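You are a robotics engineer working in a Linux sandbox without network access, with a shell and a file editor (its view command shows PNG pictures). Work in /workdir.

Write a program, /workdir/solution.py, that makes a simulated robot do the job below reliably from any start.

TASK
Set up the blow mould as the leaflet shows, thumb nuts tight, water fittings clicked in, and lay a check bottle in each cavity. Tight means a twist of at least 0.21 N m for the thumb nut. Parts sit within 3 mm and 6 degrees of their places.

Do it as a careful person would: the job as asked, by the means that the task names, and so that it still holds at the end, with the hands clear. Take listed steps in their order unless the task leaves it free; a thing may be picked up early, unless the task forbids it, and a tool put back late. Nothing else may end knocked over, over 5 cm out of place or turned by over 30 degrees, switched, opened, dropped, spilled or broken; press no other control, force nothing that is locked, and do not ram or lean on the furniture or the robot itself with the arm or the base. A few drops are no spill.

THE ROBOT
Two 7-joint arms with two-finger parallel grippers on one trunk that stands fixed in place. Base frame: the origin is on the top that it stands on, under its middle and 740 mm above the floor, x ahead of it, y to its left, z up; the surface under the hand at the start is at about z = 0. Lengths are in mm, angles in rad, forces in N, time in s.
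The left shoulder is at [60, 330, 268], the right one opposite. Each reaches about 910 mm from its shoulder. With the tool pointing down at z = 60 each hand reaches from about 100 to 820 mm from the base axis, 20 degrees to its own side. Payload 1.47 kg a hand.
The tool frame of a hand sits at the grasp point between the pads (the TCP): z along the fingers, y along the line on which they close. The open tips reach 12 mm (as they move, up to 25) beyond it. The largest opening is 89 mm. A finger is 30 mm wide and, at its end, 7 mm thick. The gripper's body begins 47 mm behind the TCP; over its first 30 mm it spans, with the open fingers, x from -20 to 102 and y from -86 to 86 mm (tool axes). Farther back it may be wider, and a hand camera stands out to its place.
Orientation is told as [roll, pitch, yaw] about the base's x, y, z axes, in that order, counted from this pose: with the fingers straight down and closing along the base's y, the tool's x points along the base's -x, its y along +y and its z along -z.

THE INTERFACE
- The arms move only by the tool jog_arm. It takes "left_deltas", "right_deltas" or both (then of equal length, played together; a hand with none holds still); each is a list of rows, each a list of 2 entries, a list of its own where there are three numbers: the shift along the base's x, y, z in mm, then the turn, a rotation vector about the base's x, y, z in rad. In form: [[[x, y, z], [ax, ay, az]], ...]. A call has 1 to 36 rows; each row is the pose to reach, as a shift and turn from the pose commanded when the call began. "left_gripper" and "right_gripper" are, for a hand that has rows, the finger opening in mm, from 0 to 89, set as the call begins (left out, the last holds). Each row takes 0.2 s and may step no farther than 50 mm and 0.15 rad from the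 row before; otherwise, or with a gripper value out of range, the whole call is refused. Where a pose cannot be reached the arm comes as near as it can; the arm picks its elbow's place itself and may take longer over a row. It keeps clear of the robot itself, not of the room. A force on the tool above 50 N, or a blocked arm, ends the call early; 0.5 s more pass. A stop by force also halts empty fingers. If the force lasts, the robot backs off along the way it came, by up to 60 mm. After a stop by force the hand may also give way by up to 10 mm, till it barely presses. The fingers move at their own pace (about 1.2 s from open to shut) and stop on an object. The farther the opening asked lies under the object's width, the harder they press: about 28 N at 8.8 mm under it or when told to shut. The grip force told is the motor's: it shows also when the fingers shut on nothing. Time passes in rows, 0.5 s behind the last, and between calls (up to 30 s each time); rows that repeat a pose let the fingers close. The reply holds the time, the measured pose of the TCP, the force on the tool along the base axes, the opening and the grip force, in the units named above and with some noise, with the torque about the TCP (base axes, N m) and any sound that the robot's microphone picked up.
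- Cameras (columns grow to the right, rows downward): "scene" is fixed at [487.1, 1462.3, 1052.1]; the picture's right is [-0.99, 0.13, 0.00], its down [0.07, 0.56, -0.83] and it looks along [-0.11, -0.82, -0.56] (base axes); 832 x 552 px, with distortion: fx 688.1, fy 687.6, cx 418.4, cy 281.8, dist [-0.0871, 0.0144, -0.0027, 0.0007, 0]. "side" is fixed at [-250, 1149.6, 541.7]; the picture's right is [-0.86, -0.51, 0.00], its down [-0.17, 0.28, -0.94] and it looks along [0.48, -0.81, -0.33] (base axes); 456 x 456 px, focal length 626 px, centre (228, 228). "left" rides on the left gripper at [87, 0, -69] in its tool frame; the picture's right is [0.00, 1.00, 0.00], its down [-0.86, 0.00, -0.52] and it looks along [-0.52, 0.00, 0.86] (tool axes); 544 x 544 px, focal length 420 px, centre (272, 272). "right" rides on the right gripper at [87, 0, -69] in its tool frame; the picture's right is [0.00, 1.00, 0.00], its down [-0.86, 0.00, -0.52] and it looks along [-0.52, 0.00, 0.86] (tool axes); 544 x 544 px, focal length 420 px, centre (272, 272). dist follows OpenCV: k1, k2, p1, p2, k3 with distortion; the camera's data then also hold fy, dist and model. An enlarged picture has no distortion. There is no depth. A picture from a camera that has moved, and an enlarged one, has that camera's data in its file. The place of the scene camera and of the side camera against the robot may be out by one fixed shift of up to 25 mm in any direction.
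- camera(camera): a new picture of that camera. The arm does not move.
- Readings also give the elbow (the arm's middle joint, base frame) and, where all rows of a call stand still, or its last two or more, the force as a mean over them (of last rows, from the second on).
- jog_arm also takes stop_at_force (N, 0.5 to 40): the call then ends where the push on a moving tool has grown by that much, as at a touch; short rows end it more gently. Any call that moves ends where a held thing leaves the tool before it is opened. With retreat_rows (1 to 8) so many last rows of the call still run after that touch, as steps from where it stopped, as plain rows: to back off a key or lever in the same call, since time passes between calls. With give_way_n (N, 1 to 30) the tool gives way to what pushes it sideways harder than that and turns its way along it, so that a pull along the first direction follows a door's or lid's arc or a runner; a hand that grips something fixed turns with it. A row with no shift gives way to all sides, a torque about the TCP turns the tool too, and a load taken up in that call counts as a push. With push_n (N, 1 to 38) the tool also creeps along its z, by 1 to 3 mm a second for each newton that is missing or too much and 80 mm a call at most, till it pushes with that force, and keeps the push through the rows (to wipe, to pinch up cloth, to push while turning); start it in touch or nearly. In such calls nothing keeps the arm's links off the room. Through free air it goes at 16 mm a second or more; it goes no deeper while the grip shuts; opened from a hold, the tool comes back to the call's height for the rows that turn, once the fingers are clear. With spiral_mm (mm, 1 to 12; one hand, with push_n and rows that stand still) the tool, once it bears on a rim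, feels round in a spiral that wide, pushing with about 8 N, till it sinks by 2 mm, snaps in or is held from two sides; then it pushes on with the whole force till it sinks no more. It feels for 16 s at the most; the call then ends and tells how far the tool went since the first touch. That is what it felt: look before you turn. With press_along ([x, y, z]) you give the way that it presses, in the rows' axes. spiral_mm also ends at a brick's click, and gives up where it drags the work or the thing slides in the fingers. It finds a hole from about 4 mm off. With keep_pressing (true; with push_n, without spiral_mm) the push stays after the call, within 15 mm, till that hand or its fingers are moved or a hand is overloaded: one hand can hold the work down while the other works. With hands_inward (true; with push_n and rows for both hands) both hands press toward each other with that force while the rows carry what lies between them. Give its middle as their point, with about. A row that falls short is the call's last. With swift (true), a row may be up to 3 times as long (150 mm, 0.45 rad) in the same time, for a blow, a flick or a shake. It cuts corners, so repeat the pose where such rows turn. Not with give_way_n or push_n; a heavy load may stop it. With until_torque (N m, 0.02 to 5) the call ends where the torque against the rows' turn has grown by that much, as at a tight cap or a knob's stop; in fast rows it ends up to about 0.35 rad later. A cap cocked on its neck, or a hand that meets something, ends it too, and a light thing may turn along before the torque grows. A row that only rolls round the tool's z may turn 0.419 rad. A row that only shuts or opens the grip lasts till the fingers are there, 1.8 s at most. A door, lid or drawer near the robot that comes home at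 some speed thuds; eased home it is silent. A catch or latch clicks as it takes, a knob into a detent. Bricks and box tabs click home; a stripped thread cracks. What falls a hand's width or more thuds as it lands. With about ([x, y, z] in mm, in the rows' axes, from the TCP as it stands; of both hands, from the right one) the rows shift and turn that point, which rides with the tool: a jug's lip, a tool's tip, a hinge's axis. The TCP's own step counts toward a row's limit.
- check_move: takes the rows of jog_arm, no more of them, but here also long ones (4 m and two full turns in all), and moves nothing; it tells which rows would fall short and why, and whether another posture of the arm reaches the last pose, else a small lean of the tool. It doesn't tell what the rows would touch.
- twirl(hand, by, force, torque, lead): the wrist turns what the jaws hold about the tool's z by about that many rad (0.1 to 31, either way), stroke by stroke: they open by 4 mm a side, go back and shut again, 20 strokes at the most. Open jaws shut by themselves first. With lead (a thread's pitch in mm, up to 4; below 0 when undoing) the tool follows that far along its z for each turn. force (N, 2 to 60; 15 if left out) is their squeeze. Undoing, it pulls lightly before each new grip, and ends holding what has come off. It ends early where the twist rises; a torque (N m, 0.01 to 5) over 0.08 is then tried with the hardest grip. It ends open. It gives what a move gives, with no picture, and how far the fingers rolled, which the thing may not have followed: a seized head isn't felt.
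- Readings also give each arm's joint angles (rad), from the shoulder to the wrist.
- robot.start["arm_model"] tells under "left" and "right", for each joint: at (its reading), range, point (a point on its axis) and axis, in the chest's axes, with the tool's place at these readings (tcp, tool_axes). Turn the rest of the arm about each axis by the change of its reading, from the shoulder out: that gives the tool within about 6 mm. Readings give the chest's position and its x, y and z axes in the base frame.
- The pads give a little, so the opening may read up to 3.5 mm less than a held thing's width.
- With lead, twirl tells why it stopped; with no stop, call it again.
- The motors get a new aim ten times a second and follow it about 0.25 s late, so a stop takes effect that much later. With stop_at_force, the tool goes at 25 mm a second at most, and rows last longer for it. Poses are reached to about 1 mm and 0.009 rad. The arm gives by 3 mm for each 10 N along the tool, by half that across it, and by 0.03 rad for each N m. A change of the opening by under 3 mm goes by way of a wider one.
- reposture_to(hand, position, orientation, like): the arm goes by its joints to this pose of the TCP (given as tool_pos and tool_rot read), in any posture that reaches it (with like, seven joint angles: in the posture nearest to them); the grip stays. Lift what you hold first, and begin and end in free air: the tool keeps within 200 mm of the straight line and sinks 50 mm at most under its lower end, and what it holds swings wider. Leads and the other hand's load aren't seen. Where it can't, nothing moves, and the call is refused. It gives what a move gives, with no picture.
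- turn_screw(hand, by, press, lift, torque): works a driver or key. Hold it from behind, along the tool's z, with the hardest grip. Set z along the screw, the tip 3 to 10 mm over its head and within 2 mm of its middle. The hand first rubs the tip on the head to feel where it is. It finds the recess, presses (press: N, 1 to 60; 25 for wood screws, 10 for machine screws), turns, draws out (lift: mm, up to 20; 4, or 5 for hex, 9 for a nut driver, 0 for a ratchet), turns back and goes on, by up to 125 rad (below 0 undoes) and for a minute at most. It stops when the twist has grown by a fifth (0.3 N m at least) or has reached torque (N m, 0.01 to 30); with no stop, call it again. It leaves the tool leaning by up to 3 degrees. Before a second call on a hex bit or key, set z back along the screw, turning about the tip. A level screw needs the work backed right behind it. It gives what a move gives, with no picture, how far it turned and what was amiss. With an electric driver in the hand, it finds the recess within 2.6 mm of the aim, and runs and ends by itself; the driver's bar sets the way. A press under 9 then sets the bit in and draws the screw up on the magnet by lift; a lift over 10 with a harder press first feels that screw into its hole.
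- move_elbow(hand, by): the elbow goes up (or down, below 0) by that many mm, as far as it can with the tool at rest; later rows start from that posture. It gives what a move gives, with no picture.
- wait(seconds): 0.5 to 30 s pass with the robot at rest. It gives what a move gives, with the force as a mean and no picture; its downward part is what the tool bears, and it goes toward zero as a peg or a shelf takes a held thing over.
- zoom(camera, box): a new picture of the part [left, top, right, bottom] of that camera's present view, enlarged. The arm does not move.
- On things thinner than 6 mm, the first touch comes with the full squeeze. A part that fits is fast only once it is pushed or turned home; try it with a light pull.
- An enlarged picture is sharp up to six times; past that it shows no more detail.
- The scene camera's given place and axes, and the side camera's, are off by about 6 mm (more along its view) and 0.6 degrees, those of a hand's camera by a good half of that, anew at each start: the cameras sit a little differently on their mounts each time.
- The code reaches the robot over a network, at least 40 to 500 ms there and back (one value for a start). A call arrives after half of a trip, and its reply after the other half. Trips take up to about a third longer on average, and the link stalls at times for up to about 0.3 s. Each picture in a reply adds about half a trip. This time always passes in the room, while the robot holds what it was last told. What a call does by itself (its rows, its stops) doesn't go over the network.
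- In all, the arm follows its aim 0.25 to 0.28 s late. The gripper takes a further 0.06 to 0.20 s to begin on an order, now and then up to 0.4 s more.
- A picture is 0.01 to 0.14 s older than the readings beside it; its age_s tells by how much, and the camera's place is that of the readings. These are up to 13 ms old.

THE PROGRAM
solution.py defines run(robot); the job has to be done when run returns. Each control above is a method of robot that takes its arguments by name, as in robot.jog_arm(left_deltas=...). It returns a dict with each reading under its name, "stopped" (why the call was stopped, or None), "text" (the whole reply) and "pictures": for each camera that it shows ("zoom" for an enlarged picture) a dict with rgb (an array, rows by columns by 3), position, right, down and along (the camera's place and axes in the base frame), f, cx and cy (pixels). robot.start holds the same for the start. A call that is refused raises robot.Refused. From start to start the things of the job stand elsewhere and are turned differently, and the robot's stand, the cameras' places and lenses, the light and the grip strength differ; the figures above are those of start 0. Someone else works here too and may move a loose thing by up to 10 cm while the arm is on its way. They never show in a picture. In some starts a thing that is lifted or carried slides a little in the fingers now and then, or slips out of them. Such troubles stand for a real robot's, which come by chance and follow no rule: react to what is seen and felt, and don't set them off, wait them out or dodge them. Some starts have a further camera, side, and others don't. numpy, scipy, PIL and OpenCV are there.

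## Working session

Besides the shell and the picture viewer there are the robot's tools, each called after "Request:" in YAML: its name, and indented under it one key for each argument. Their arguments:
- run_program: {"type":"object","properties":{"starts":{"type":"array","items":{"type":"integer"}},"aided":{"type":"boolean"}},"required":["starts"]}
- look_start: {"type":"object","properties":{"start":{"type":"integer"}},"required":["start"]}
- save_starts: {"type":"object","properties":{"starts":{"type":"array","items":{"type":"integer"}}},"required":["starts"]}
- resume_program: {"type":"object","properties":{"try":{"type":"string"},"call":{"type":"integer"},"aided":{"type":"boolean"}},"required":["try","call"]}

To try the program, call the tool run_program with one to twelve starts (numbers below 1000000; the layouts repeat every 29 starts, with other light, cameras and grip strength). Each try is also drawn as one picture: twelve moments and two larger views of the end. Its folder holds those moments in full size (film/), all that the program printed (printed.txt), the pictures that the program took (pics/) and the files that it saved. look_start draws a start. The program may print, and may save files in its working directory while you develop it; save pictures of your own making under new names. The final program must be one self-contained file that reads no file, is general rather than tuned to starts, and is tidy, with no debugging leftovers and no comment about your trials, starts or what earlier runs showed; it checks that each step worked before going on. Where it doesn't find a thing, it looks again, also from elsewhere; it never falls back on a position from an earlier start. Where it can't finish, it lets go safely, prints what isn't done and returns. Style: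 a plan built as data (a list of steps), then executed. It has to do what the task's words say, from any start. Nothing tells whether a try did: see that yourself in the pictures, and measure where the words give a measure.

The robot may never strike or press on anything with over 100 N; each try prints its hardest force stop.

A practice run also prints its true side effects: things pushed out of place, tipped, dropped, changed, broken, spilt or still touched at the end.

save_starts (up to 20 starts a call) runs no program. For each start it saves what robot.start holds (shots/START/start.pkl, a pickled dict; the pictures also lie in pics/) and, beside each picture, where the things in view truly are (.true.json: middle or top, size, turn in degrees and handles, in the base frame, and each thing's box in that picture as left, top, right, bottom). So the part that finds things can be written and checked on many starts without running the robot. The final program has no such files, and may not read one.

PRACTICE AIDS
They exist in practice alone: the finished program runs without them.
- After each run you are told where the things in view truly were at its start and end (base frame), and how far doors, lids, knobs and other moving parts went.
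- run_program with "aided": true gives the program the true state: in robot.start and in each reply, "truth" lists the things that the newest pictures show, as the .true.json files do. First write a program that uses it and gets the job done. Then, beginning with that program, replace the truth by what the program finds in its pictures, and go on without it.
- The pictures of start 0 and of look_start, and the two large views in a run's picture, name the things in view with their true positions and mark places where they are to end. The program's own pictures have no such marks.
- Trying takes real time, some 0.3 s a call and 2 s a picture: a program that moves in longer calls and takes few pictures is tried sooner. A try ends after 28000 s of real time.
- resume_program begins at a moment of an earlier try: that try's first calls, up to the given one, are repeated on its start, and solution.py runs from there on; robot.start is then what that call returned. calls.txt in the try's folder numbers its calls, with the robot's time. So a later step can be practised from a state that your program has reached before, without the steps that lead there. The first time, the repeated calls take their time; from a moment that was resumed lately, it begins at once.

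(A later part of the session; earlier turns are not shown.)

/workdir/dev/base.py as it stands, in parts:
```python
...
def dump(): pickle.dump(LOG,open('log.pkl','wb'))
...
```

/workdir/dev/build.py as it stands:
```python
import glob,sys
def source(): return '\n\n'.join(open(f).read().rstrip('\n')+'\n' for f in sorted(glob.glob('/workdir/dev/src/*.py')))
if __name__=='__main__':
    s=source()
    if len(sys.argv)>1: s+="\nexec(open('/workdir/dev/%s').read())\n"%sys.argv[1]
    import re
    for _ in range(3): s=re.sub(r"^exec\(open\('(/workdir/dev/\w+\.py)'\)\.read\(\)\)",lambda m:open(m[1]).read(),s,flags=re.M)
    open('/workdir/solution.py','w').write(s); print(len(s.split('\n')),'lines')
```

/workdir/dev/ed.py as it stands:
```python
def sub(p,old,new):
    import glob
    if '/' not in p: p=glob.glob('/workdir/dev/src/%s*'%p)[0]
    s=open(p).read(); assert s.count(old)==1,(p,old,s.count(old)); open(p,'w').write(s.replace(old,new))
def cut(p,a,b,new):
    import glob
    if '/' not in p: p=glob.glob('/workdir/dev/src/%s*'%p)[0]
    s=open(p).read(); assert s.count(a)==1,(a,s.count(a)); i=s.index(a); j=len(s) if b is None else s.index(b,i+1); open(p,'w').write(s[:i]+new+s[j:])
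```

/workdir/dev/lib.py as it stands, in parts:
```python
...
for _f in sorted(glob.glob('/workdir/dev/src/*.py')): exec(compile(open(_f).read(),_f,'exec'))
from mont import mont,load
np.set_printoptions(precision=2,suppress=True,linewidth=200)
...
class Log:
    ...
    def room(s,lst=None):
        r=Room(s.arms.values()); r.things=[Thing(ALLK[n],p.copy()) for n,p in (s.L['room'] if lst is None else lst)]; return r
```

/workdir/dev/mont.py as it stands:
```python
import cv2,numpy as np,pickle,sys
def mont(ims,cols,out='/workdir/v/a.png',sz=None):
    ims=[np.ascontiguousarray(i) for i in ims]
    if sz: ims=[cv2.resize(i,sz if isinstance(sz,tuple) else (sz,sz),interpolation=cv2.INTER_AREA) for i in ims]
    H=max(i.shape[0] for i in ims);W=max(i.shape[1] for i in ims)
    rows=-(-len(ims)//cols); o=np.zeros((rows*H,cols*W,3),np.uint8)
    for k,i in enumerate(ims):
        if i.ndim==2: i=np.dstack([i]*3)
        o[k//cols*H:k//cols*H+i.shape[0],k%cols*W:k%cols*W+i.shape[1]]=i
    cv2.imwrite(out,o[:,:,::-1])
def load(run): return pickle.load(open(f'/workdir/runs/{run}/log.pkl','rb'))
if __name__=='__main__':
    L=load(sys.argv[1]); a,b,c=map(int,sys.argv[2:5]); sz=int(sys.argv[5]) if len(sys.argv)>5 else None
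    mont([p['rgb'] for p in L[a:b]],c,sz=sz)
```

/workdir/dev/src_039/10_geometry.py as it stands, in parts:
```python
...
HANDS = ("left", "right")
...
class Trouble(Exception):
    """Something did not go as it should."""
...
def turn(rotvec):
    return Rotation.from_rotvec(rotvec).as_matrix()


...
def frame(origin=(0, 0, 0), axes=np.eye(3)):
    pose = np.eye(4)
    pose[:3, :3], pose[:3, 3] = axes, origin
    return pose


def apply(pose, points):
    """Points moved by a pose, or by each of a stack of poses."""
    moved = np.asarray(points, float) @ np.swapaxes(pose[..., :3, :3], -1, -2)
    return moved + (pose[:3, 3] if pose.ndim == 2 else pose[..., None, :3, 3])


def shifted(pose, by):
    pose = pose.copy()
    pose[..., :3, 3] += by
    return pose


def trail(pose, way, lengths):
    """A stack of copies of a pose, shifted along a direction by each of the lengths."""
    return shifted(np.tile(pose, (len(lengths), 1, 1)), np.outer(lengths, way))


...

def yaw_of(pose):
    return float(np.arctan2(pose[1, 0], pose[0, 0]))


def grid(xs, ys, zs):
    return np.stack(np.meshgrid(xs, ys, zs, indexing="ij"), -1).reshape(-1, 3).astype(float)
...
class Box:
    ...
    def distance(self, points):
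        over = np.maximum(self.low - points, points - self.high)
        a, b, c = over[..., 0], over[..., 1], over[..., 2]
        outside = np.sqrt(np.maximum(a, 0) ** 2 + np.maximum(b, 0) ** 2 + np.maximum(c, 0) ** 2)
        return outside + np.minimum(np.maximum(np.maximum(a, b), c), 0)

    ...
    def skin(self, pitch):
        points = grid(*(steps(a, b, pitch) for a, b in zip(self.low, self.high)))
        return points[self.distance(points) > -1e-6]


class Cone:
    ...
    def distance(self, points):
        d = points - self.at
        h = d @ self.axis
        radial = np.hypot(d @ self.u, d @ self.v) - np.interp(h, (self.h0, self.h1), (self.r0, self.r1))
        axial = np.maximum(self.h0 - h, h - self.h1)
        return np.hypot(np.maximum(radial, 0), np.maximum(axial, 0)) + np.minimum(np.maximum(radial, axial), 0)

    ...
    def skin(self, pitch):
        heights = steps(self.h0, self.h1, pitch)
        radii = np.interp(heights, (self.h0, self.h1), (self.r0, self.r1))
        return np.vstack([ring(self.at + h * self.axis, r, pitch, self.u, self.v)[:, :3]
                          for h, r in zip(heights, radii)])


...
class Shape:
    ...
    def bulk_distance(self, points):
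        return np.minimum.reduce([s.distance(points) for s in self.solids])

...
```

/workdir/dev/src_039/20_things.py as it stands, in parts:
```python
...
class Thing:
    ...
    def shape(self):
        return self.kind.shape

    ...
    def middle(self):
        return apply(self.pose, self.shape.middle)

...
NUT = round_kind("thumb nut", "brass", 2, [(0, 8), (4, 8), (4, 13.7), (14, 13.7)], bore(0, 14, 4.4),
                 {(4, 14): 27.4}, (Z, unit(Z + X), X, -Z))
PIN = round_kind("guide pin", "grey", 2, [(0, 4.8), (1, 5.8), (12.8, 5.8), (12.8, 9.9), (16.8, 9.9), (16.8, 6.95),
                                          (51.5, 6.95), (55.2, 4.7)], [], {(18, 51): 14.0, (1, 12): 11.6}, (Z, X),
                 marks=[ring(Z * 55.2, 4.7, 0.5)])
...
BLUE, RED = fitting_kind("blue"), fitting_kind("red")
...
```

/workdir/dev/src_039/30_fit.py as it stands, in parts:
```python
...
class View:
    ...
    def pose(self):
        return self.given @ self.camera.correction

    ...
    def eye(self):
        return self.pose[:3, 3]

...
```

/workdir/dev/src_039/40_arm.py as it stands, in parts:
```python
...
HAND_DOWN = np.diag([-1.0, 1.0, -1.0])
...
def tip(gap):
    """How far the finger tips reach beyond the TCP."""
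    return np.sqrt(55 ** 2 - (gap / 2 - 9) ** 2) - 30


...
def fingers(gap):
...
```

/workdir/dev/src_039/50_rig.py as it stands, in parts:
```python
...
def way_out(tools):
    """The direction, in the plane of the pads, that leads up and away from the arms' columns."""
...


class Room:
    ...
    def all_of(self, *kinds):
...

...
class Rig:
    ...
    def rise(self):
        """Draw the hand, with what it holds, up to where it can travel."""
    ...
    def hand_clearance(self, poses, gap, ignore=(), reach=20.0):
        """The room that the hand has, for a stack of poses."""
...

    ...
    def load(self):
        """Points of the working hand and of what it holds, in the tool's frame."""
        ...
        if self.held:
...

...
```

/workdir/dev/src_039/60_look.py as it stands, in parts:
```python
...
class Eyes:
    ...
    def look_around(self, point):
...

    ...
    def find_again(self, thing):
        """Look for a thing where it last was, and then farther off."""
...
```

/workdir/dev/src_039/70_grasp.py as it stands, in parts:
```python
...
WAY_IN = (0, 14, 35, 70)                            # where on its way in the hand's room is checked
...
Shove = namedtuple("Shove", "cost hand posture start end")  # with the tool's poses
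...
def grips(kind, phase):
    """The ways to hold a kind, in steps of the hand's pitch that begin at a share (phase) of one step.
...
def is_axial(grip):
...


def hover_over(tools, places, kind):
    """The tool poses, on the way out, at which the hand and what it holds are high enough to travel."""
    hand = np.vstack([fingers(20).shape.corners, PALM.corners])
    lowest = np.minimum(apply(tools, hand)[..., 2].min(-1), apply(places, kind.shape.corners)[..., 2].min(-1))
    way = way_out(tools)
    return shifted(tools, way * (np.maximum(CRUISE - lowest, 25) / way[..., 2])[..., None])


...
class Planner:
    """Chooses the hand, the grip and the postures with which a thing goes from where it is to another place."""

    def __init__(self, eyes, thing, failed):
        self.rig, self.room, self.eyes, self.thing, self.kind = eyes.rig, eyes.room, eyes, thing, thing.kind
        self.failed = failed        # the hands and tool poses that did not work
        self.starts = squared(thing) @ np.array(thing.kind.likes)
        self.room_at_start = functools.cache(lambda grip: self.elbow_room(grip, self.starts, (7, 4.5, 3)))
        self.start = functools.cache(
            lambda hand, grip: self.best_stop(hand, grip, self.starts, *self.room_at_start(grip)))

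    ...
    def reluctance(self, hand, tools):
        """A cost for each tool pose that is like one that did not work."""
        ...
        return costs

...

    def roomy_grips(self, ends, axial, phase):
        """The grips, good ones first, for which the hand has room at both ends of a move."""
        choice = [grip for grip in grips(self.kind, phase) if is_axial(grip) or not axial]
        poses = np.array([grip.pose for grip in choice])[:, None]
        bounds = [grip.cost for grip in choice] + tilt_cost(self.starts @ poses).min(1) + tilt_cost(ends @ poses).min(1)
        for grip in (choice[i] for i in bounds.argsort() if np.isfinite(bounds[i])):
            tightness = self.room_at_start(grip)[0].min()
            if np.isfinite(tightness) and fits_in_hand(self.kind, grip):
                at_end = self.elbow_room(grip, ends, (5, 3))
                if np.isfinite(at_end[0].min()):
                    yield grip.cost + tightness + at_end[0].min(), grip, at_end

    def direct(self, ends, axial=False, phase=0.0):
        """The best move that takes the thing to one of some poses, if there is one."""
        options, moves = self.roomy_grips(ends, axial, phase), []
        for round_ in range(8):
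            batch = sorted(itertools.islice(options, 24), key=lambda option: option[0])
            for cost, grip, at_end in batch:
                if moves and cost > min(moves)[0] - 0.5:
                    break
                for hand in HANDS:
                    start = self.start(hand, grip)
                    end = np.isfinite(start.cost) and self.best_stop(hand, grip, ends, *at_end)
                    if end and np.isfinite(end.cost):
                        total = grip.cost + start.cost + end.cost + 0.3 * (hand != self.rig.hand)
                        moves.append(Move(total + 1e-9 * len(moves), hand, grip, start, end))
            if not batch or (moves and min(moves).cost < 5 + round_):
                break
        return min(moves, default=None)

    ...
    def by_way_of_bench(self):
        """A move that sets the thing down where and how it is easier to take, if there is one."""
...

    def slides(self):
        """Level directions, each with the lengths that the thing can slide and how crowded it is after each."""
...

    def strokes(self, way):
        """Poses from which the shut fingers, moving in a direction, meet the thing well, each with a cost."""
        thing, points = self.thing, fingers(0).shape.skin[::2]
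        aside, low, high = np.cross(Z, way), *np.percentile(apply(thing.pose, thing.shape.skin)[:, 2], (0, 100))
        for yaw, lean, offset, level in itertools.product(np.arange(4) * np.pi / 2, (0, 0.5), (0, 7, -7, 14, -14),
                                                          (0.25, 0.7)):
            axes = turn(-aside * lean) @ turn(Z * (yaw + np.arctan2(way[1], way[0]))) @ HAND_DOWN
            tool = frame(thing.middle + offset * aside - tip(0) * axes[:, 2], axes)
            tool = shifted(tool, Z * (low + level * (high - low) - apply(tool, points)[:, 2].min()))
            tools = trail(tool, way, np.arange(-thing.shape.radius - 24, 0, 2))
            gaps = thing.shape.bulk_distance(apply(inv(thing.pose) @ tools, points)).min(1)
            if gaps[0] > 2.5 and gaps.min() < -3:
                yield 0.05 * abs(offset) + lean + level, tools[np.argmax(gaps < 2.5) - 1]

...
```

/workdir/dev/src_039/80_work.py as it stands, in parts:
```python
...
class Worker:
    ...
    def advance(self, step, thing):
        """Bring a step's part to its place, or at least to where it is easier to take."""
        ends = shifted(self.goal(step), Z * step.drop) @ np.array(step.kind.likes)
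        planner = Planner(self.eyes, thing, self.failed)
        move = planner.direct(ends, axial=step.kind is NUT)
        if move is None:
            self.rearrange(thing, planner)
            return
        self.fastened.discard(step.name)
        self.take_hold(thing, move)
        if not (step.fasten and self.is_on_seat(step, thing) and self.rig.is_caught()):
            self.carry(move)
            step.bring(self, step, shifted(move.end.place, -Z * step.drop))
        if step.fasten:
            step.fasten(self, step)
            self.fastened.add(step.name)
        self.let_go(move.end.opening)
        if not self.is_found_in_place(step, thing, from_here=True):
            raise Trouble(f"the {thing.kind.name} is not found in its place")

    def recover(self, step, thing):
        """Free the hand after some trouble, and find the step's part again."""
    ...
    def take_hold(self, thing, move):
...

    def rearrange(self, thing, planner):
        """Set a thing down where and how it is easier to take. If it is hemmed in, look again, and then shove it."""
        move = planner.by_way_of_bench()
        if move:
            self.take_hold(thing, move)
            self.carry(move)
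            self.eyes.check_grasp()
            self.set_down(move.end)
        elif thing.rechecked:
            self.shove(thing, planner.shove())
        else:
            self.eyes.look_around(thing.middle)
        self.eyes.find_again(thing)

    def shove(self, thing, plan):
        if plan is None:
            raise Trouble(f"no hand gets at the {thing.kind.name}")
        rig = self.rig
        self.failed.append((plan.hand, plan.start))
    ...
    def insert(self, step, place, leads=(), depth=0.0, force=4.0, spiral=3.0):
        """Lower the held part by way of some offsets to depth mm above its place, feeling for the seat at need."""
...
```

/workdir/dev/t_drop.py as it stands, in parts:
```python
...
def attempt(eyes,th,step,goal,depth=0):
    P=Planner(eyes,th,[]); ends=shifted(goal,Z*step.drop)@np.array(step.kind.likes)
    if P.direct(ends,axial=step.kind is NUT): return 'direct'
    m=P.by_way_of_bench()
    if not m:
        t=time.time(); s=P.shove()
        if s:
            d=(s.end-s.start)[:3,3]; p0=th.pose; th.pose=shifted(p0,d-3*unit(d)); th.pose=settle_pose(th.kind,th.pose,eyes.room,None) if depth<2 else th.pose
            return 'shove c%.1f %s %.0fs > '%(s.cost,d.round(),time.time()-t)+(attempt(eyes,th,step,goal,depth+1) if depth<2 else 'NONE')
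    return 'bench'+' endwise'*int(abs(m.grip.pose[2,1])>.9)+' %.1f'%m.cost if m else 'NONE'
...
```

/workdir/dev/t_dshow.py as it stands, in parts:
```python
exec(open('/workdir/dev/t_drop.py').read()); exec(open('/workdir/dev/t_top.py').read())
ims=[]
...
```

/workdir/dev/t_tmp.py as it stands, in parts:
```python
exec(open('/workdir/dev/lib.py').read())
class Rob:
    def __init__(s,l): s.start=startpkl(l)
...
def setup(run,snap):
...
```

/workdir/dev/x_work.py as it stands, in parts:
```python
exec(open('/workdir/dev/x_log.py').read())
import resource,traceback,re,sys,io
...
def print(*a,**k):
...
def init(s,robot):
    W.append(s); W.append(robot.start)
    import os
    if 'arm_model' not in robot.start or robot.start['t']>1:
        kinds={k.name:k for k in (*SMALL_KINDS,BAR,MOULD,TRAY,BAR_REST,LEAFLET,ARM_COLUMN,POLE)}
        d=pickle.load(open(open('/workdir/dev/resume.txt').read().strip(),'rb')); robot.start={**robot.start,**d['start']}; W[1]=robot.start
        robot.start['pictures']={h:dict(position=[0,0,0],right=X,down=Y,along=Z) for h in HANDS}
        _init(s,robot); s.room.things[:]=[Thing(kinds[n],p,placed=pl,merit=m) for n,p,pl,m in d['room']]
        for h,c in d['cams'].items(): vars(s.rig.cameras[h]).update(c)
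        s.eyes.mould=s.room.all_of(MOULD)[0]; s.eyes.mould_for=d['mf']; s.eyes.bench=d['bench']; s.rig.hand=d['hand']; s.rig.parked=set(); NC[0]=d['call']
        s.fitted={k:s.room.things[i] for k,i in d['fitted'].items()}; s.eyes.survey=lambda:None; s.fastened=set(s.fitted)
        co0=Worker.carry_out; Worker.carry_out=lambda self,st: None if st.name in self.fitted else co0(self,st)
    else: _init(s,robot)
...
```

```bash
cd /workdir; cat > /tmp/e.py <<'E'
exec(open('/workdir/dev/ed.py').read())
sub('70','''    def __init__(self, eyes, thing, failed):
        self.rig, self.room, self.eyes, self.thing, self.kind = eyes.rig, eyes.room, eyes, thing, thing.kind
        self.failed = failed        # the hands and tool poses that did not work
''','''    def __init__(self, eyes, thing, failed, hands=HANDS):
        self.rig, self.room, self.eyes, self.thing, self.kind = eyes.rig, eyes.room, eyes, thing, thing.kind
        self.hands, self.failed = hands, failed
''')
sub('70','''                for hand in HANDS:
                    start = self.start''','''                for hand in self.hands:
                    start = self.start''')
cut('70','    def strokes(self, way):',None,'''    def strokes(self, way, points):
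        """Tool poses, with costs, from which some points of the tool meet the thing well when moved in a direction."""
        thing, reach = self.thing, points[:, 2].max()
        aside, low, high = np.cross(Z, way), *np.percentile(apply(thing.pose, thing.shape.skin)[:, 2], (0, 100))
        yaws, leans = np.arange(4) * np.pi / 2 + np.arctan2(way[1], way[0]), (0 * Z, -aside / 2, 0.8 * way, -0.8 * way)
        for yaw, lean, offset, level in itertools.product(yaws, leans, (0, 7, -7, 14, -14), (0.25, 0.7)):
            axes = turn(lean) @ turn(Z * yaw) @ HAND_DOWN
            tool = frame(thing.middle + offset * aside - reach * axes[:, 2], axes)
            tool = shifted(tool, Z * (low + level * (high - low) - apply(tool, points)[:, 2].min()))
            tools = trail(tool, way, np.arange(-thing.shape.radius - 24, 0, 2))
            gaps = thing.shape.bulk_distance(apply(inv(thing.pose) @ tools, points)).min(1)
            if gaps[0] > 2.5 and gaps.min() < -3:
                yield 0.05 * abs(offset) + norm(lean) + level, tools[np.argmax(gaps < 2.5) - 1]

    def shove(self, pin=None, grip=None):
        """A level push, with shut jaws or with a pin in a grip, toward where the thing has more room, if any."""
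        points = apply(inv(grip.pose), pin.shape.skin) if pin else fingers(0).shape.skin[::2]

        def is_clear(tools):
            to_hand = self.rig.hand_clearance(tools, grip.width if pin else 0, [self.thing, pin], 3)
            return np.minimum(to_hand, self.room.distance(apply(tools, points), [self.thing, pin], 3).min(1)) > 1

        shoves = []
        for way, lengths, crowding in sorted(self.slides(), key=lambda slide: slide[2].min())[:12]:
            for cost, start in self.strokes(way, points):
                if is_clear(trail(start, way_out(start), WAY_IN)).all():
                    tools = trail(start, way, lengths)
                    usable = np.logical_and.accumulate(is_clear(tools)) & (lengths > 15)
                    costs = np.where(usable, cost + crowding + 0.002 * lengths + 20 / (lengths + 1), np.inf)
                    shoves.append((costs.min(), start, tools[costs.argmin()]))
        options = []
        for hand in self.hands if shoves else ():
            costs, starts, ends = map(np.array, zip(*shoves))
            postures, strain = self.rig.postures(hand, hover_over(starts, self.thing.pose, self.kind), starts, ends)
            total = costs + strain + self.reluctance(hand, starts)
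            i = total.argmin()
            options += [Shove(total[i], hand, postures[i], starts[i], ends[i])] if np.isfinite(total[i]) else []
        return min(options, default=None, key=lambda option: option.cost)
''')
sub('10','''def yaw_of(pose):
    return float(np.arctan2(pose[1, 0], pose[0, 0]))


''','')
for f in ('dev/x_log.py',):
    s=open(f).read(); open(f,'w').write("def yaw_of(pose): return float(np.arctan2(pose[1, 0], pose[0, 0]))\n"+s)
sub('/workdir/dev/lib.py','from mont import','def yaw_of(pose): return float(np.arctan2(pose[1, 0], pose[0, 0]))\nfrom mont import')
E
python3 /tmp/e.py; cat > dev/t_poke.py <<'E'
exec(open('/workdir/dev/t_tmp.py').read().split("if __name__")[0])
def tl(p): return np.degrees(np.arccos(np.clip(-p[2,2],-1,1)))
def sh(m): return m and '%s c%.1f from %s by %s tilt %.0f'%(m.hand,m.cost,m.start[:3,3].round(),(m.end-m.start)[:3,3].round(),tl(m.start))
def trial(eyes,th):
    t=time.time(); P=Planner(eyes,th,[])
    m=P.by_way_of_bench()
    if m: return 'bench'
    m=P.shove()
    if m: return 'shove '+sh(m)+' %.0fs'%(time.time()-t)
    for pin,hand in itertools.product(eyes.room.all_of(PIN),HANDS):
        if pin is th or pin.placed: continue
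        Q=Planner(eyes,pin,[],[hand]); pick=Q.direct(Q.starts,axial=True)
        m=pick and Planner(eyes,th,[],[hand]).shove(pin,pick.grip)
        if m: return 'poke '+sh(m)+' grip z %.0f'%(pick.grip.pose[2,3]-tip(14))+' %.0fs'%(time.time()-t)
    return 'NONE %.0fs'%(time.time()-t)
if __name__=='__main__':
    L=Log('039_start94'); rig,eyes,_=setup('039_start94',562); rig.room.things=[t for t in rig.room.things if t.kind is not RED]
    th=Thing(RED,L.L['ident'][39]['got'][1]); rig.room.things.append(th)
    print(trial(eyes,th),flush=True)
    for kind,r,z,up in eval(sys.argv[1]):
      for az in (-70,-40,0,30,60,90):
        a=np.radians(az); out=np.array([np.cos(a),np.sin(a),0]); ax=turn(Z*a)@(np.eye(3) if up else turn(X*np.pi/2))
        th.kind=kind; th.pose=frame(np.array([60,-330,z])+out*(63+r)-ax@kind.shape.middle,ax)
        print(kind.name,az,th.middle.round(),trial(eyes,th),flush=True)
E
(timeout 560 python3 dev/t_poke.py "[(RED,8.8,8.8,0),(PIN,8,8,0)]" > /tmp/p1.txt 2>&1 &) ; timeout 560 python3 dev/t_poke.py "[(NUT,13.8,7,1),(BUSH,10,10,0)]"; cat /tmp/p1.txt
```

```text
poke right c6.4 from [ 130. -412.   41.] by [43. 25.  0.] tilt 46 grip z 22 67s
thumb nut -70 [  86. -402.    7.] bench
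thumb nut -40 [ 119. -379.    7.] poke right c4.3 from [ 165. -381.   40.] by [ -80. -139.    0.] tilt 46 grip z 22 38s
thumb nut 0 [ 137. -330.    7.] poke right c6.0 from [ 171. -361.   46.] by [13. 48.  0.] tilt 46 grip z 22 37s
thumb nut 30 [ 127. -292.    7.] poke right c7.2 from [ 128. -246.   46.] by [ 17. -10.   0.] tilt 46 grip z 22 41s
thumb nut 60 [  98. -263.    7.] bench
thumb nut 90 [  60. -253.    7.] bench
guide bush -70 [  85. -399.   10.] shove right c5.8 from [  49. -420.   24.] by [50.  0.  0.] tilt 46 44s
guide bush -40 [ 116. -377.   10.] shove right c8.0 from [ 101. -418.   24.] by [17. 10.  0.] tilt 46 51s
guide bush 0 [ 133. -330.   10.] poke right c8.0 from [ 174. -356.   41.] by [-0. 20.  0.] tilt 46 grip z 22 64s
guide bush 30 [ 123. -294.   10.] NONE 56s
guide bush 60 [  96. -267.   10.] shove right c6.2 from [  67. -237.   24.] by [ 58. -15.   0.] tilt 46 44s
guide bush 90 [  60. -257.   10.] poke right c6.5 from [ 109. -239.   41.] by [-85.  85.   0.] tilt 46 grip z 22 55s
poke right c6.4 from [ 130. -412.   41.] by [43. 25.  0.] tilt 46 grip z 22 66s
red water fitting -70 [  85. -397.    9.] shove right c5.9 from [  47. -419.   25.] by [70.  0.  0.] tilt 46 43s
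red water fitting -40 [ 115. -376.    9.] poke right c5.7 from [ 161. -388.   40.] by [-113. -113.    0.] tilt 46 grip z 22 61s
red water fitting 0 [ 132. -330.    9.] NONE 59s
red water fitting 30 [ 122. -294.    9.] NONE 65s
red water fitting 60 [  96. -268.    9.] poke right c5.4 from [  81. -222.   40.] by [ 58. -15.   0.] tilt 46 grip z 22 64s
red water fitting 90 [  60. -258.    9.] poke right c7.9 from [ 103. -228.   40.] by [-69.  40.   0.] tilt 46 grip z 22 56s
guide pin -70 [  84. -397.    8.] poke right c5.6 from [ 142. -406.   39.] by [-113. -113.    0.] tilt 46 grip z 22 62s
```

```bash
cd /workdir; cat > /tmp/e.py <<'E'
exec(open('/workdir/dev/ed.py').read())
sub('70','''def hover_over(''','''def is_by_head(grip):
    """Whether most of a pin sticks out of the fingers."""
    return is_axial(grip) and grip.pose[2, 3] - tip(grip.width) > 36


def hover_over(''')
sub('70','''    def roomy_grips(self, ends, axial, phase):''','''    def roomy_grips(self, ends, suits, phase):''')
sub('70','''[grip for grip in grips(self.kind, phase) if is_axial(grip) or not axial]''','''list(filter(suits, grips(self.kind, phase)))''')
sub('70','''    def direct(self, ends, axial=False, phase=0.0):
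        """The best move that takes the thing to one of some poses, if there is one."""
        options, moves = self.roomy_grips(ends, axial, phase), []''','''    def direct(self, ends, suits=None, phase=0.0):
        """The best move that takes the thing to one of some poses, by a grip that suits, if there is one."""
        options, moves = self.roomy_grips(ends, suits, phase), []''')
sub('80','planner.direct(ends, axial=step.kind is NUT)','planner.direct(ends, is_axial if step.kind is NUT else None)')
sub('/workdir/dev/t_poke.py','axial=True','is_by_head')
sub('/workdir/dev/t_drop.py','axial=step.kind is NUT','is_axial if step.kind is NUT else None')
E
python3 /tmp/e.py; grep -n "axial=" dev/t_*.py dev/x_*.py | cut -c1-120; sed -i 's/for az in (-70,-40,0,30,60,90)/for az in (-20,0,30)/' dev/t_poke.py
(timeout 560 python3 dev/t_poke.py "[(RED,8.8,8.8,0),(PIN,8,8,0)]" > /tmp/p1.txt 2>&1 &) ; timeout 560 python3 dev/t_poke.py "[(NUT,13.8,7,1),(BUSH,10,10,0)]"; sleep 60; cat /tmp/p1.txt
```

```text
poke right c2.1 from [ 177. -334.   51.] by [   0. -160.    0.] tilt 46 grip z 37 58s
thumb nut -20 [ 132. -356.    7.] poke right c1.7 from [ 177. -333.   50.] by [   0. -160.    0.] tilt 46 grip z 37 37s
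thumb nut 0 [ 137. -330.    7.] poke right c2.8 from [ 181. -307.   56.] by [   0. -160.    0.] tilt 46 grip z 37 35s
thumb nut 30 [ 127. -292.    7.] poke right c5.7 from [ 119. -236.   56.] by [ 58. -15.   0.] tilt 46 grip z 37 38s
guide bush -20 [ 129. -355.   10.] poke right c2.2 from [ 180. -329.   52.] by [   0. -160.    0.] tilt 46 grip z 37 59s
guide bush 0 [ 133. -330.   10.] poke right c3.0 from [ 177. -304.   60.] by [   0. -160.    0.] tilt 46 grip z 37 60s
guide bush 30 [ 123. -294.   10.] poke right c4.8 from [ 175. -294.   60.] by [-80. 139.   0.] tilt 46 grip z 37 83s
poke right c2.1 from [ 177. -334.   51.] by [   0. -160.    0.] tilt 46 grip z 37 57s
red water fitting -20 [ 127. -355.    9.] poke right c2.2 from [ 179. -329.   51.] by [   0. -160.    0.] tilt 46 grip z 37 54s
red water fitting 0 [ 132. -330.    9.] poke right c4.9 from [ 168. -368.   59.] by [21. 77.  0.] tilt 46 grip z 37 55s
red water fitting 30 [ 122. -294.    9.] NONE 56s
guide pin -20 [ 127. -354.    8.] poke right c2.3 from [ 178. -318.   50.] by [   0. -160.    0.] tilt 46 grip z 37 61s
guide pin 0 [ 131. -330.    8.] poke right c5.5 from [ 171. -378.   50.] by [18. 68.  0.] tilt 46 grip z 37 86s
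```

```bash
cd /workdir; cat > /tmp/e.py <<'E'
exec(open('/workdir/dev/ed.py').read())
sub('80','self.rearrange(thing, planner)','self.rearrange(step, thing, planner)')
sub('80','def rearrange(self, thing, planner):','def rearrange(self, step, thing, planner):')
sub('80','''        elif thing.rechecked:
            self.shove(thing, planner.shove())
        else:
            self.eyes.look_around(thing.middle)
        self.eyes.find_again(thing)

    def shove(self, thing, plan):
        if plan is None:
            raise Trouble(f"no hand gets at the {thing.kind.name}")
''','''        elif not thing.rechecked:
            self.eyes.look_around(thing.middle)
        elif plan := planner.shove():
            self.shove(thing, plan)
        else:
            self.poke(step, thing)
        self.eyes.find_again(thing)

    def poke(self, step, thing):
        """Shove a thing that is out of the fingers' reach with a loose guide pin, and put the pin back."""
        pins = [pin for pin in self.room.all_of(PIN) if not pin.placed and pin is not thing]
        for pin, hand in itertools.product(pins, HANDS):
            planner = Planner(self.eyes, pin, self.failed, [hand])
            move = planner.direct(planner.starts, is_by_head)
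            plan = move and Planner(self.eyes, thing, self.failed, [hand]).shove(pin, move.grip)
            if plan:
                try:
                    self.take_hold(pin, move)
                    self.rig.rise()
                    return self.shove(thing, plan)
                finally:
                    self.recover(step, pin)
        raise Trouble(f"no hand gets at the {thing.kind.name}")

    def shove(self, thing, plan):
''')
exec(open('/workdir/dev/lib.py').read())
L=Log('039_start94'); d=pickle.load(open('runs/039_start94/snap562.pkl','rb'))
d['room']=[(n,L.L['ident'][39]['got'][1] if n=='red water fitting' else p,pl,m) for n,p,pl,m in d['room']]; d['call']=646
pickle.dump(d,open('/workdir/v/snap646.pkl','wb')); open('/workdir/dev/resume.txt','w').write('/workdir/v/snap646.pkl')
E
python3 /tmp/e.py; python3 dev/build.py x_work.py; sed -n '640,650p' runs/039_start94/calls.txt | cut -c1-150
```

```text
2468 lines
640 1622.9 s zoom
641 1624.5 s reposture_to
642 1626.0 s reposture_to
643 1626.1 s zoom
644 1629.3 s reposture_to
645 1631.5 s reposture_to
646 1631.6 s zoom
647 1662.8 s reposture_to
648 1664.8 s reposture_to
649 1664.9 s zoom
650 1667.1 s reposture_to
```

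Request:
resume_program:
  try: "039_start94"
  call: 646

```text
start 94: the program ran to its end; ended at 2563 s after 533 calls; force stops 0; side effects: none; picture: runs/040_start94/film.png
truly, at the start (base frame, mm): base insert middle [130.0, -40.0, 19.0], turned -136.0 degrees; base insert middle [514.0, 267.0, 19.0], turned 30.0 degrees; body insert middle [53.0, 146.0, 19.0], turned -171.0 degrees; body insert middle [474.0, 176.0, 19.0], turned -52.0 degrees; neck insert middle [381.0, 96.0, 19.0], turned -148.0 degrees; neck insert middle [242.0, 180.0, 19.0], turned 179.0 degrees; clamp bar middle [450.0, -79.0, 16.0], turned -94.0 degrees; guide pin middle [456.0, -290.0, 28.0], turned 124.0 degrees; guide bush middle [504.0, -280.0, 18.0], turned -37.0 degrees; check bottle middle [383.0, -421.0, 42.0], turned -90.0 degrees; clamp bar middle [514.0, -84.0, 16.0], turned -94.0 degrees; guide pin middle [4.0, -411.0, 28.0], turned 167.0 degrees; guide bush middle [494.0, -380.0, 18.0], turned 161.0 degrees; check bottle middle [383.0, -501.0, 42.0], turned -90.0 degrees; thumb nut middle [249.0, -612.0, 7.0], turned 147.0 degrees; blue water fitting middle [246.0, -338.0, 14.0], turned 9.0 degrees
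truly, at the end (base frame, mm): base insert middle [256.0, -82.0, 43.0], turned -90.0 degrees; base insert middle [256.0, -218.0, 43.0], turned -90.0 degrees; body insert middle [248.0, 107.0, 19.0], turned -72.0 degrees; body insert middle [300.0, -82.0, 43.0], turned -90.0 degrees; neck insert middle [350.0, -82.0, 43.0], turned -90.0 degrees; neck insert middle [350.0, -218.0, 43.0], turned -90.0 degrees; clamp bar middle [373.0, -150.0, 44.0], turned -90.0 degrees; guide pin middle [456.0, -290.0, 28.0], turned 124.0 degrees; guide bush middle [504.0, -280.0, 18.0], turned -37.0 degrees; check bottle middle [382.0, -421.0, 42.0], turned -90.0 degrees; clamp bar middle [232.0, -275.0, 44.0], turned 90.0 degrees; guide pin middle [4.0, -411.0, 28.0], turned 167.0 degrees; guide bush middle [494.0, -380.0, 18.0], turned 161.0 degrees; check bottle middle [383.0, -501.0, 42.0], turned -90.0 degrees; thumb nut middle [274.0, -579.0, 7.0], turned 148.0 degrees; blue water fitting middle [265.0, -330.0, 9.0], turned 77.0 degrees
ed water fitting on the red side: the red water fitting does not go in.
#833 red water fitting on the red side: the red water fitting does not go in.
#870 red water fitting on the red side: the red water fitting does not go in.
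#907 red water fitting on the red side: the red water fitting does not go in.
#944 red water fitting on the red side: the red water fitting does not go in.
#981 red water fitting on the red side: the red water fitting does not go in.
#1018 red water fitting on the red side: the red water fitting does not go in.
#1055 red water fitting on the red side: the red water fitting does not go in.
#1091 red water fitting on the red side: the red water fitting does not go in.
#1127 red water fitting on the red side: the red water fitting does not go in.
#1164 red water fitting on the red side: the red water fitting does not go in.
#1177 Stopped: gave up on the red water fitting on the red side.
#1179 Not done: red water fitting on the red side.
#1179 Not done: guide bush on the blue side.
#1179 Not done: guide bush on the red side.
#1179 Not done: guide pin on the blue side.
#1179 Not done: guide pin on the red side.
#1179 Not done: check bottle on the blue side.
#1179 Not done: check bottle on the red side.
                                                                                                                                                                                                                                                                                                                                                                                                                                                                                                                                                                                                                                                                                                                                                                                                                                                                                                                                                                                                                                                                                                                                                                                                                                                
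fitted 11 calls 1179 views 145 real 2859 cpu 337 mem 276
```

```bash
cd /workdir; ls runs/039_start94/film runs/040_start94/film; cat > /tmp/a.py <<'E'
import sys; sys.path.insert(0,'/workdir/dev')
from mont import *; import glob
ims=[]
for r in ('039','040'):
    fs=sorted(glob.glob(f'/workdir/runs/{r}_start94/film/*'))
    ims+=[cv2.imread(f)[:,:,::-1] for f in fs[-2:]]
    print(fs[-2:],ims[-1].shape)
mont(ims,2,sz=(760,570))
E
python3 /tmp/a.py; head -c 1500 runs/040_start94/printed.txt; head -70 runs/040_start94/verbose.txt | cut -c1-200
```

```text
runs/039_start94/film:
00_0s.png
01_48s.png
02_106s.png
03_175s.png
04_288s.png
05_450s.png
06_624s.png
07_819s.png
08_1056s.png
09_1344s.png
10_1705s.png
11_2156s.png

runs/040_start94/film:
00_0s.png
01_48s.png
02_106s.png
03_244s.png
04_378s.png
05_592s.png
06_825s.png
07_1016s.png
08_1258s.png
09_1733s.png
10_2138s.png
11_2563s.png
['/workdir/runs/039_start94/film/10_1705s.png', '/workdir/runs/039_start94/film/11_2156s.png'] (400, 640, 3)
['/workdir/runs/040_start94/film/10_2138s.png', '/workdir/runs/040_start94/film/11_2563s.png'] (400, 640, 3)
#722 red water fitting on the red side: the red water fitting does not go in.
#760 red water fitting on the red side: the red water fitting does not go in.
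#796 red water fitting on the red side: the red water fitting does not go in.
#833 red water fitting on the red side: the red water fitting does not go in.
#870 red water fitting on the red side: the red water fitting does not go in.
#907 red water fitting on the red side: the red water fitting does not go in.
#944 red water fitting on the red side: the red water fitting does not go in.
#981 red water fitting on the red side: the red water fitting does not go in.
#1018 red water fitting on the red side: the red water fitting does not go in.
#1055 red water fitting on the red side: the red water fitting does not go in.
#1091 red water fitting on the red side: the red water fitting does not go in.
#1127 red water fitting on the red side: the red water fitting does not go in.
#1164 red water fitting on the red side: the red water fitting does not go in.
#1177 Stopped: gave up on the red water fitting on the red side.
#1179 Not done: red water fitting on the red side.
#1179 Not done: guide bush on the blue side.
#1179 Not done: guide bush on the red side.
#1179 Not done: guide pin on the blue side.
#1179 Not done: guide pin on the red side.
#1179 Not done: check bottle on the blue side.
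#1179 Not done: check bottle on the red side.
                                                                                                == STEP red water fitting on the red side call 646 real 1256
   #647 repos l    -> [116.7 831.5 408.8] E [-0.2 -0.1 -0.5] F [0.5 0.1 0.4] gap 89.1 
   #648 repos r    -> [  30.1 -473.3  212.5] E [0.2 0.8 0.2] F [ 0.4 -0.3 -0.7] gap 88.5 
   #649 repos r    -> [ 124.2 -485.1  283.1] E [ 0.5 -0.1  0.2] F [ 0.3 -1.3  0.1] gap 88.5 
   #650 repos r    -> [ 239.7 -429.4  346.4] E [0.8 0.1 0.6] F [ 0.  -0.7 -0.1] gap 88.5 
   #652 repos r    -> [ 251.3 -357.5  348.6] E [0.7 0.3 0. ] F [-0.2 -0.5 -0.8] gap 88.5 
   #653 repos r    -> [ 238.8 -288.8  346.2] E [-0.1  0.7  0.4] F [-0.1 -0.5  0.3] gap 88.5 
  FOLLOWED bar rest [ 7. 18.  0.] 0.01 views [0, 1]
   #655 repos r    -> [ 206.7 -303.3  238.8] E [0.6 0.4 0.2] F [-0.5  0.1  0.1] gap 88.5 
   #656 repos r    -> [ 181.1 -303.6  213. ] E [ 0.   0.1 -0.6] F [-0.2 -0.5  0.5] gap 88.5 
   #658 repos r    -> [ 146.3 -435.7  213.8] E [ 0.5 -0.1  0.2] F [-0.4 -0.6  0.1] gap 88.5 
  identify#0 ['red'] [ 125. -359.    9.] -> None 2.4s
   #660 repos r    -> [ 184.1 -481.9  273.7] E [ 0.2 -0.   0.2] F [-0.4 -0.2 -0.8] gap 88.5 
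   #661 repos r    -> [  35.8 -449.3  187.1] E [0.9 0.6 0. ] F [-0.2 -0.2  0.5] gap 88.5 
  identify#1 ['red'] [ 125. -359.    9.] -> None 2.9s
   #663 repos r    -> [  30.7 -474.5  212.8] E [ 0.4 -0.6  0.3] F [-0.6  0.5 -0.4] gap 88.5 
   #664 repos r    -> [ 124.9 -484.5  282.9] E [ 1.1  0.2 -0.1] F [1.4 0.2 1. ] gap 88.5 
   #665 repos r    -> [ 239.3 -429.2  345.8] E [ 0.4  0.3 -0. ] F [ 0.5  0.3 -0.1] gap 88.5 
   #667 repos r    -> [ 250.6 -358.2  348.1] E [ 0.2 -0.5 -0.2] F [-0.1 -0.7  0.5] gap 88.5 
   #668 repos r    -> [ 239.5 -289.1  345.5] E [ 0.6  0.4 -0.3] F [ 0.8 -0.1  0.2] gap 88.5 
   #670 repos r    -> [ 246.2 -358.2  286.8] E [ 0.4 -0.1  0.2] F [-0.3  0.2 -0.1] gap 88.5 
   #671 repos r    -> [ 214.7 -459.8  219.5] E [ 0.2 -0.2 -0.5] F [-0.9 -0.8  0.2] gap 88.5 
   #673 repos r    -> [ 118. -556.  220.] E [-0.   0.2  0. ] F [0.1 0.1 0.5] gap 88.5 
  identify#2 ['red'] [ 138. -480.   15.] -> red water fitting [ 141.1 -490.3    9.2] tilt 92 merit 0.82 1.7s
   #675 repos r    -> [ 126.1 -485.9  228.1] E [0.4 0.3 0.2] F [-0.3  0.3  0.2] gap 88.5 
  identify#3 ['red'] [ 138. -480.   15.] -> red water fitting [ 141.  -490.1    9.1] tilt 92 merit 0.82 2.7s
 move red water fitting [ 141. -490.    9.] w17 right c4.5(1.9 1.6 1.0) tilt 13->15 open 14 tip [ 2.  0. 32.] end [416. 130.   9.] 8s
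   #677 jog_a r [0. 0. 0.] 1 {'right_gripper': 31.0} -> [ 126.1 -486.   228. ] E [0.4 0.2 0.1] F [-0.5  0.1  0.2] gap 30.8 right_mean force: [0.02, -0.05, 0.08]
   #678 repos r    -> [ 137.7 -482.7  106.3] E [0.2 0.4 0.3] F [ 0.1  0.8 -0.2] gap 30.8 
  sight v10 red water fitting shift [ 0.2  -0.43  0.  ] turn 0.006 merit 0.85
   #681 jog_a r [  0.2  -0.5 -58.7] 12 {'stop_at_force': 4.0} -> [ 138.  -483.1   46.9] E [ 0.3  0.4 -0.4] F [-0.6  0.   0. ] gap 30.8 
   #682 jog_a r [-0.2 -0.3  0.2] 1  -> [ 138.1 -483.2   47.3] E [ 0.6  0.6 -0.2] F [-1.1 -0.1  0.4] gap 30.8 
   #683 jog_a r [  0.   0. -16.] 7 {'stop_at_force': 4.0} -> [ 138.  -483.9   32. ] E [ 0.5 -0.1  0.5] F [-0.3  0.5 -0.3] gap 30.8 
   #684 jog_a r [0. 0. 0.] 1 {'right_gripper': 0.0} -> [ 137.9 -483.8   32. ] E [ 0.4 -0.   0.5] F [-0.1  0.5  0.2] gap 17.7 right_mean force: [-0.28, 0.04, 0.44]
   #685 jog_a r [ 0.   0.  74.7] 15 {'stop_at_force': 15} -> [ 137.7 -483.5  106.6] E [0.2 0.3 0.4] F [-1.4 -0.6  0.1] gap 17.7 
   #686 repos r    -> [ 436.8 -349.7  161.3] E [-0.4 -1.2 -0.6] F [ 0.3 -0.5  0.4] gap 17.7 
   #687 repos r    -> [395.1 141.4 105.9] E [ 1.4 -1.1 -0.3] F [-0.6 -0.1  0.1] gap 17.7 
  grasp v11 red water fitting slide [0.05 0.01 0.04] turn [ 0. -2.  1.] agree 0.79 
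   #689 jog_a r [  0.2  -0.1 -65.3] 14 {'stop_at_force': 2.5} -> [393.8 141.7  40.8] E [-0.2 -0.7 -0.1] F [ 1.3 -0.4  0. ] gap 17.7 
   #690 jog_a r [0.1 0.4 0.1] 1  -> [394.5 142.6  41. ] E [ 0.4 -0.2  0. ] F [0.1 0.  0.4] gap 17.7 
   #691 jog_a r [  0.   0. -10.] 5 {'stop_at_force': 2.5} -> [394.5 142.9  32.2] E [0.4 0.1 1.2] F [-0.8  0.6  0.7] gap 17.7 
   #692 jog_a r [0. 0. 0.] 1 {'right_gripper': 27.0} -> [394.5 142.6  30.7] E [ 0.4 -0.2 -0.3] F [-0.4  0.4 -0.3] gap 26.7 right_mean force: [0.01, 0.13, 0.66]
   #693 jog_a r [-0.  -0.  72.3] 15 {'stop_at_force': 15} -> [393.9 143.1 103.2] E [-0.2  0.3 -0.1] F [-1.7 -0.3 -0.4] gap 26.7 
   #694 repos r    -> [476.9 118.9 213.2] E [ 0.3 -0.2 -0.4] F [ 0.2 -0.2  0.2] gap 26.4 
   #695 jog_a r [0. 0. 0.] 1 {'right_gripper': 89.0} -> [477.3 119.2 214. ] E [0.7 0.1 0.4] F [ 0.  -0.1  0.7] gap 88.8 right_mean force: [-0.14, -0.18, 0.11]
   #697 repos r    -> [380.  215.9 214.2] E [-0.1  0.3  0.6] F [0.3 1.  0.2] gap 88.8 
  identify#4 ['red'] [400. 140.   9.] -> red water fitting [399.8 139.7   8.7] tilt 92 merit 0.86 1.5s
   #699 repos r    -> [323.6 118.9 213.1] E [-0.1 -0.4 -0.2] F [-0.6  0.1 -0.6] gap 88.8 
  identify#5 ['red'] [400. 140.   9.] -> red water fitting [399.8 139.8   8.7] tilt 91 merit 0.83 2.0s
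 move red water fitting [400. 140.   9.] w17 right c6.2(3.4 1.9 0.9) tilt 61->30 open 14 tip [-9.  0. 24.] end [ 225. -278.   29.] 4s
   #701 jog_a r [0. 0. 0.] 1 {'right_gripper': 31.0} -> [323.8 119.1 213.2] E [ 0.1 -0.2 -0.1] F [ 0.2 -0.3 -0.7] gap 30.8 right_mean force: [0.05, 0.07, -0.08]
   #702 repos r    -> [376.  154.  103.6] E [ 0.1 -0.  -0.8] F [-0.7  0.7 -0.7] gap 30.8 
  sight v15 red water fitting shift [ 0.42 -0.    0.  ] turn 0.002 merit 0.87
   #705 jog_a r [  0.4   0.  -59. ] 12 {'stop_at_force': 4.0} -> [376.2 154.3  45.4] E [-0.1  0.2  0.1] F [0.3 0.1 0.4] gap 30.8 
   #706 jog_a r [  0.   0. -16.] 7 {'stop_at_force': 4.0} -> [376.  154.6  29.4] E [-0.3  0.5  0.1] F [ 0.2 -0.3 -0.5] gap 30.8 
   #707 jog_a r [0. 0. 0.] 1 {'right_gripper': 0.0} -> [376.  154.8  29.6] E [-0.3  0.7  0.3] F [-0.5  0.3  0.4] gap 16.7 right_mean force: [-0.37, 0.0, 0.1]
   #708 jog_a r [ 0.  0. 75.] 16 {'stop_at_force': 15} -> [376.7 153.9 104.6] E [ 0.4 -0.2  0.3] F [ 0.   0.6 -0.3] gap 16.7 
   #709 repos r    -> [ 393.7 -169.   127.9] E [-0.3 -0.5  0.2] F [-0.3 -0.2  0.3] gap 16.7 
   #710 repos r    -> [ 244.9 -283.6  119.7] E [-0.5 -0.1 -0.6] F [ 0.2  0.8 -0.2] gap 16.7 
  grasp v16 red water fitting slide [-0.08  0.23 -0.08] turn [ -0. -32.   0.] agree 0.87 
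  mould v17 vs own [-0.64 -0.28 -0.  ] vs mean [-0.7  -0.42 -0.  ] yaw 4.8 agree 0.58
   #713 jog_a r [ -1.2   0.  -30.8] 8 {'stop_at_force': 4.0} -> [ 244.8 -283.3   94.3] E [0.5 0.2 4.8] F [-0.4 -0.1  0.5] gap 16.7 stopped in row 8 (right hand): touch
   #714 jog_a r [ 0.   0.  25.9] 4  -> [ 244.2 -283.2  120.6] E [-0.2  0.3  0.3] F [-0.2  0.2 -0.6] gap 16.7 
  grasp v18 red water fitting slide [-0.09  0.22 -0.08] turn [ -0. -32.   0.] agree 0.86 
  mould v19 vs own [-0.31  0.01 -0.  ] vs mean [-0.37 -0.13 -0.  ] yaw 3.2 agree 0.59
   #717 jog_a r [  0.1   0.2 -30.8] 8 {'stop_at_force': 4.0} -> [ 244.5 -283.1   94.5] E [-0.1  0.1  5. ] F [ 0.6 -0.8  2. ] gap 16.7 stopped in row 8 (right hand): touch
   #718 jog_a r [ 0.   0.  25.8] 4  -> [ 244.5 -283.2  119.8] E [-0.1  0.1 -0.5] F [ 0.2  0.2 -0.3] gap 16.7 
  grasp v20 red water fitting slide [-0.12  0.26 -0.11] turn [ -0. -34.   0.] agree 0.87 
  mould v21 vs own [-0.26 -0.16  0.  ] vs mean [-0.32 -0.3   0.  ] yaw 3.1 agree 0.61
   #721 jog_a r [  0.1  -0.1 -30.8] 8 {'stop_at_force': 4.0} -> [ 244.5 -283.5   94.6] E [-0.1 -0.2  5.1] F [-0.2  0.6  0.7] gap 16.7 stopped in row 8 (right hand): touch
```

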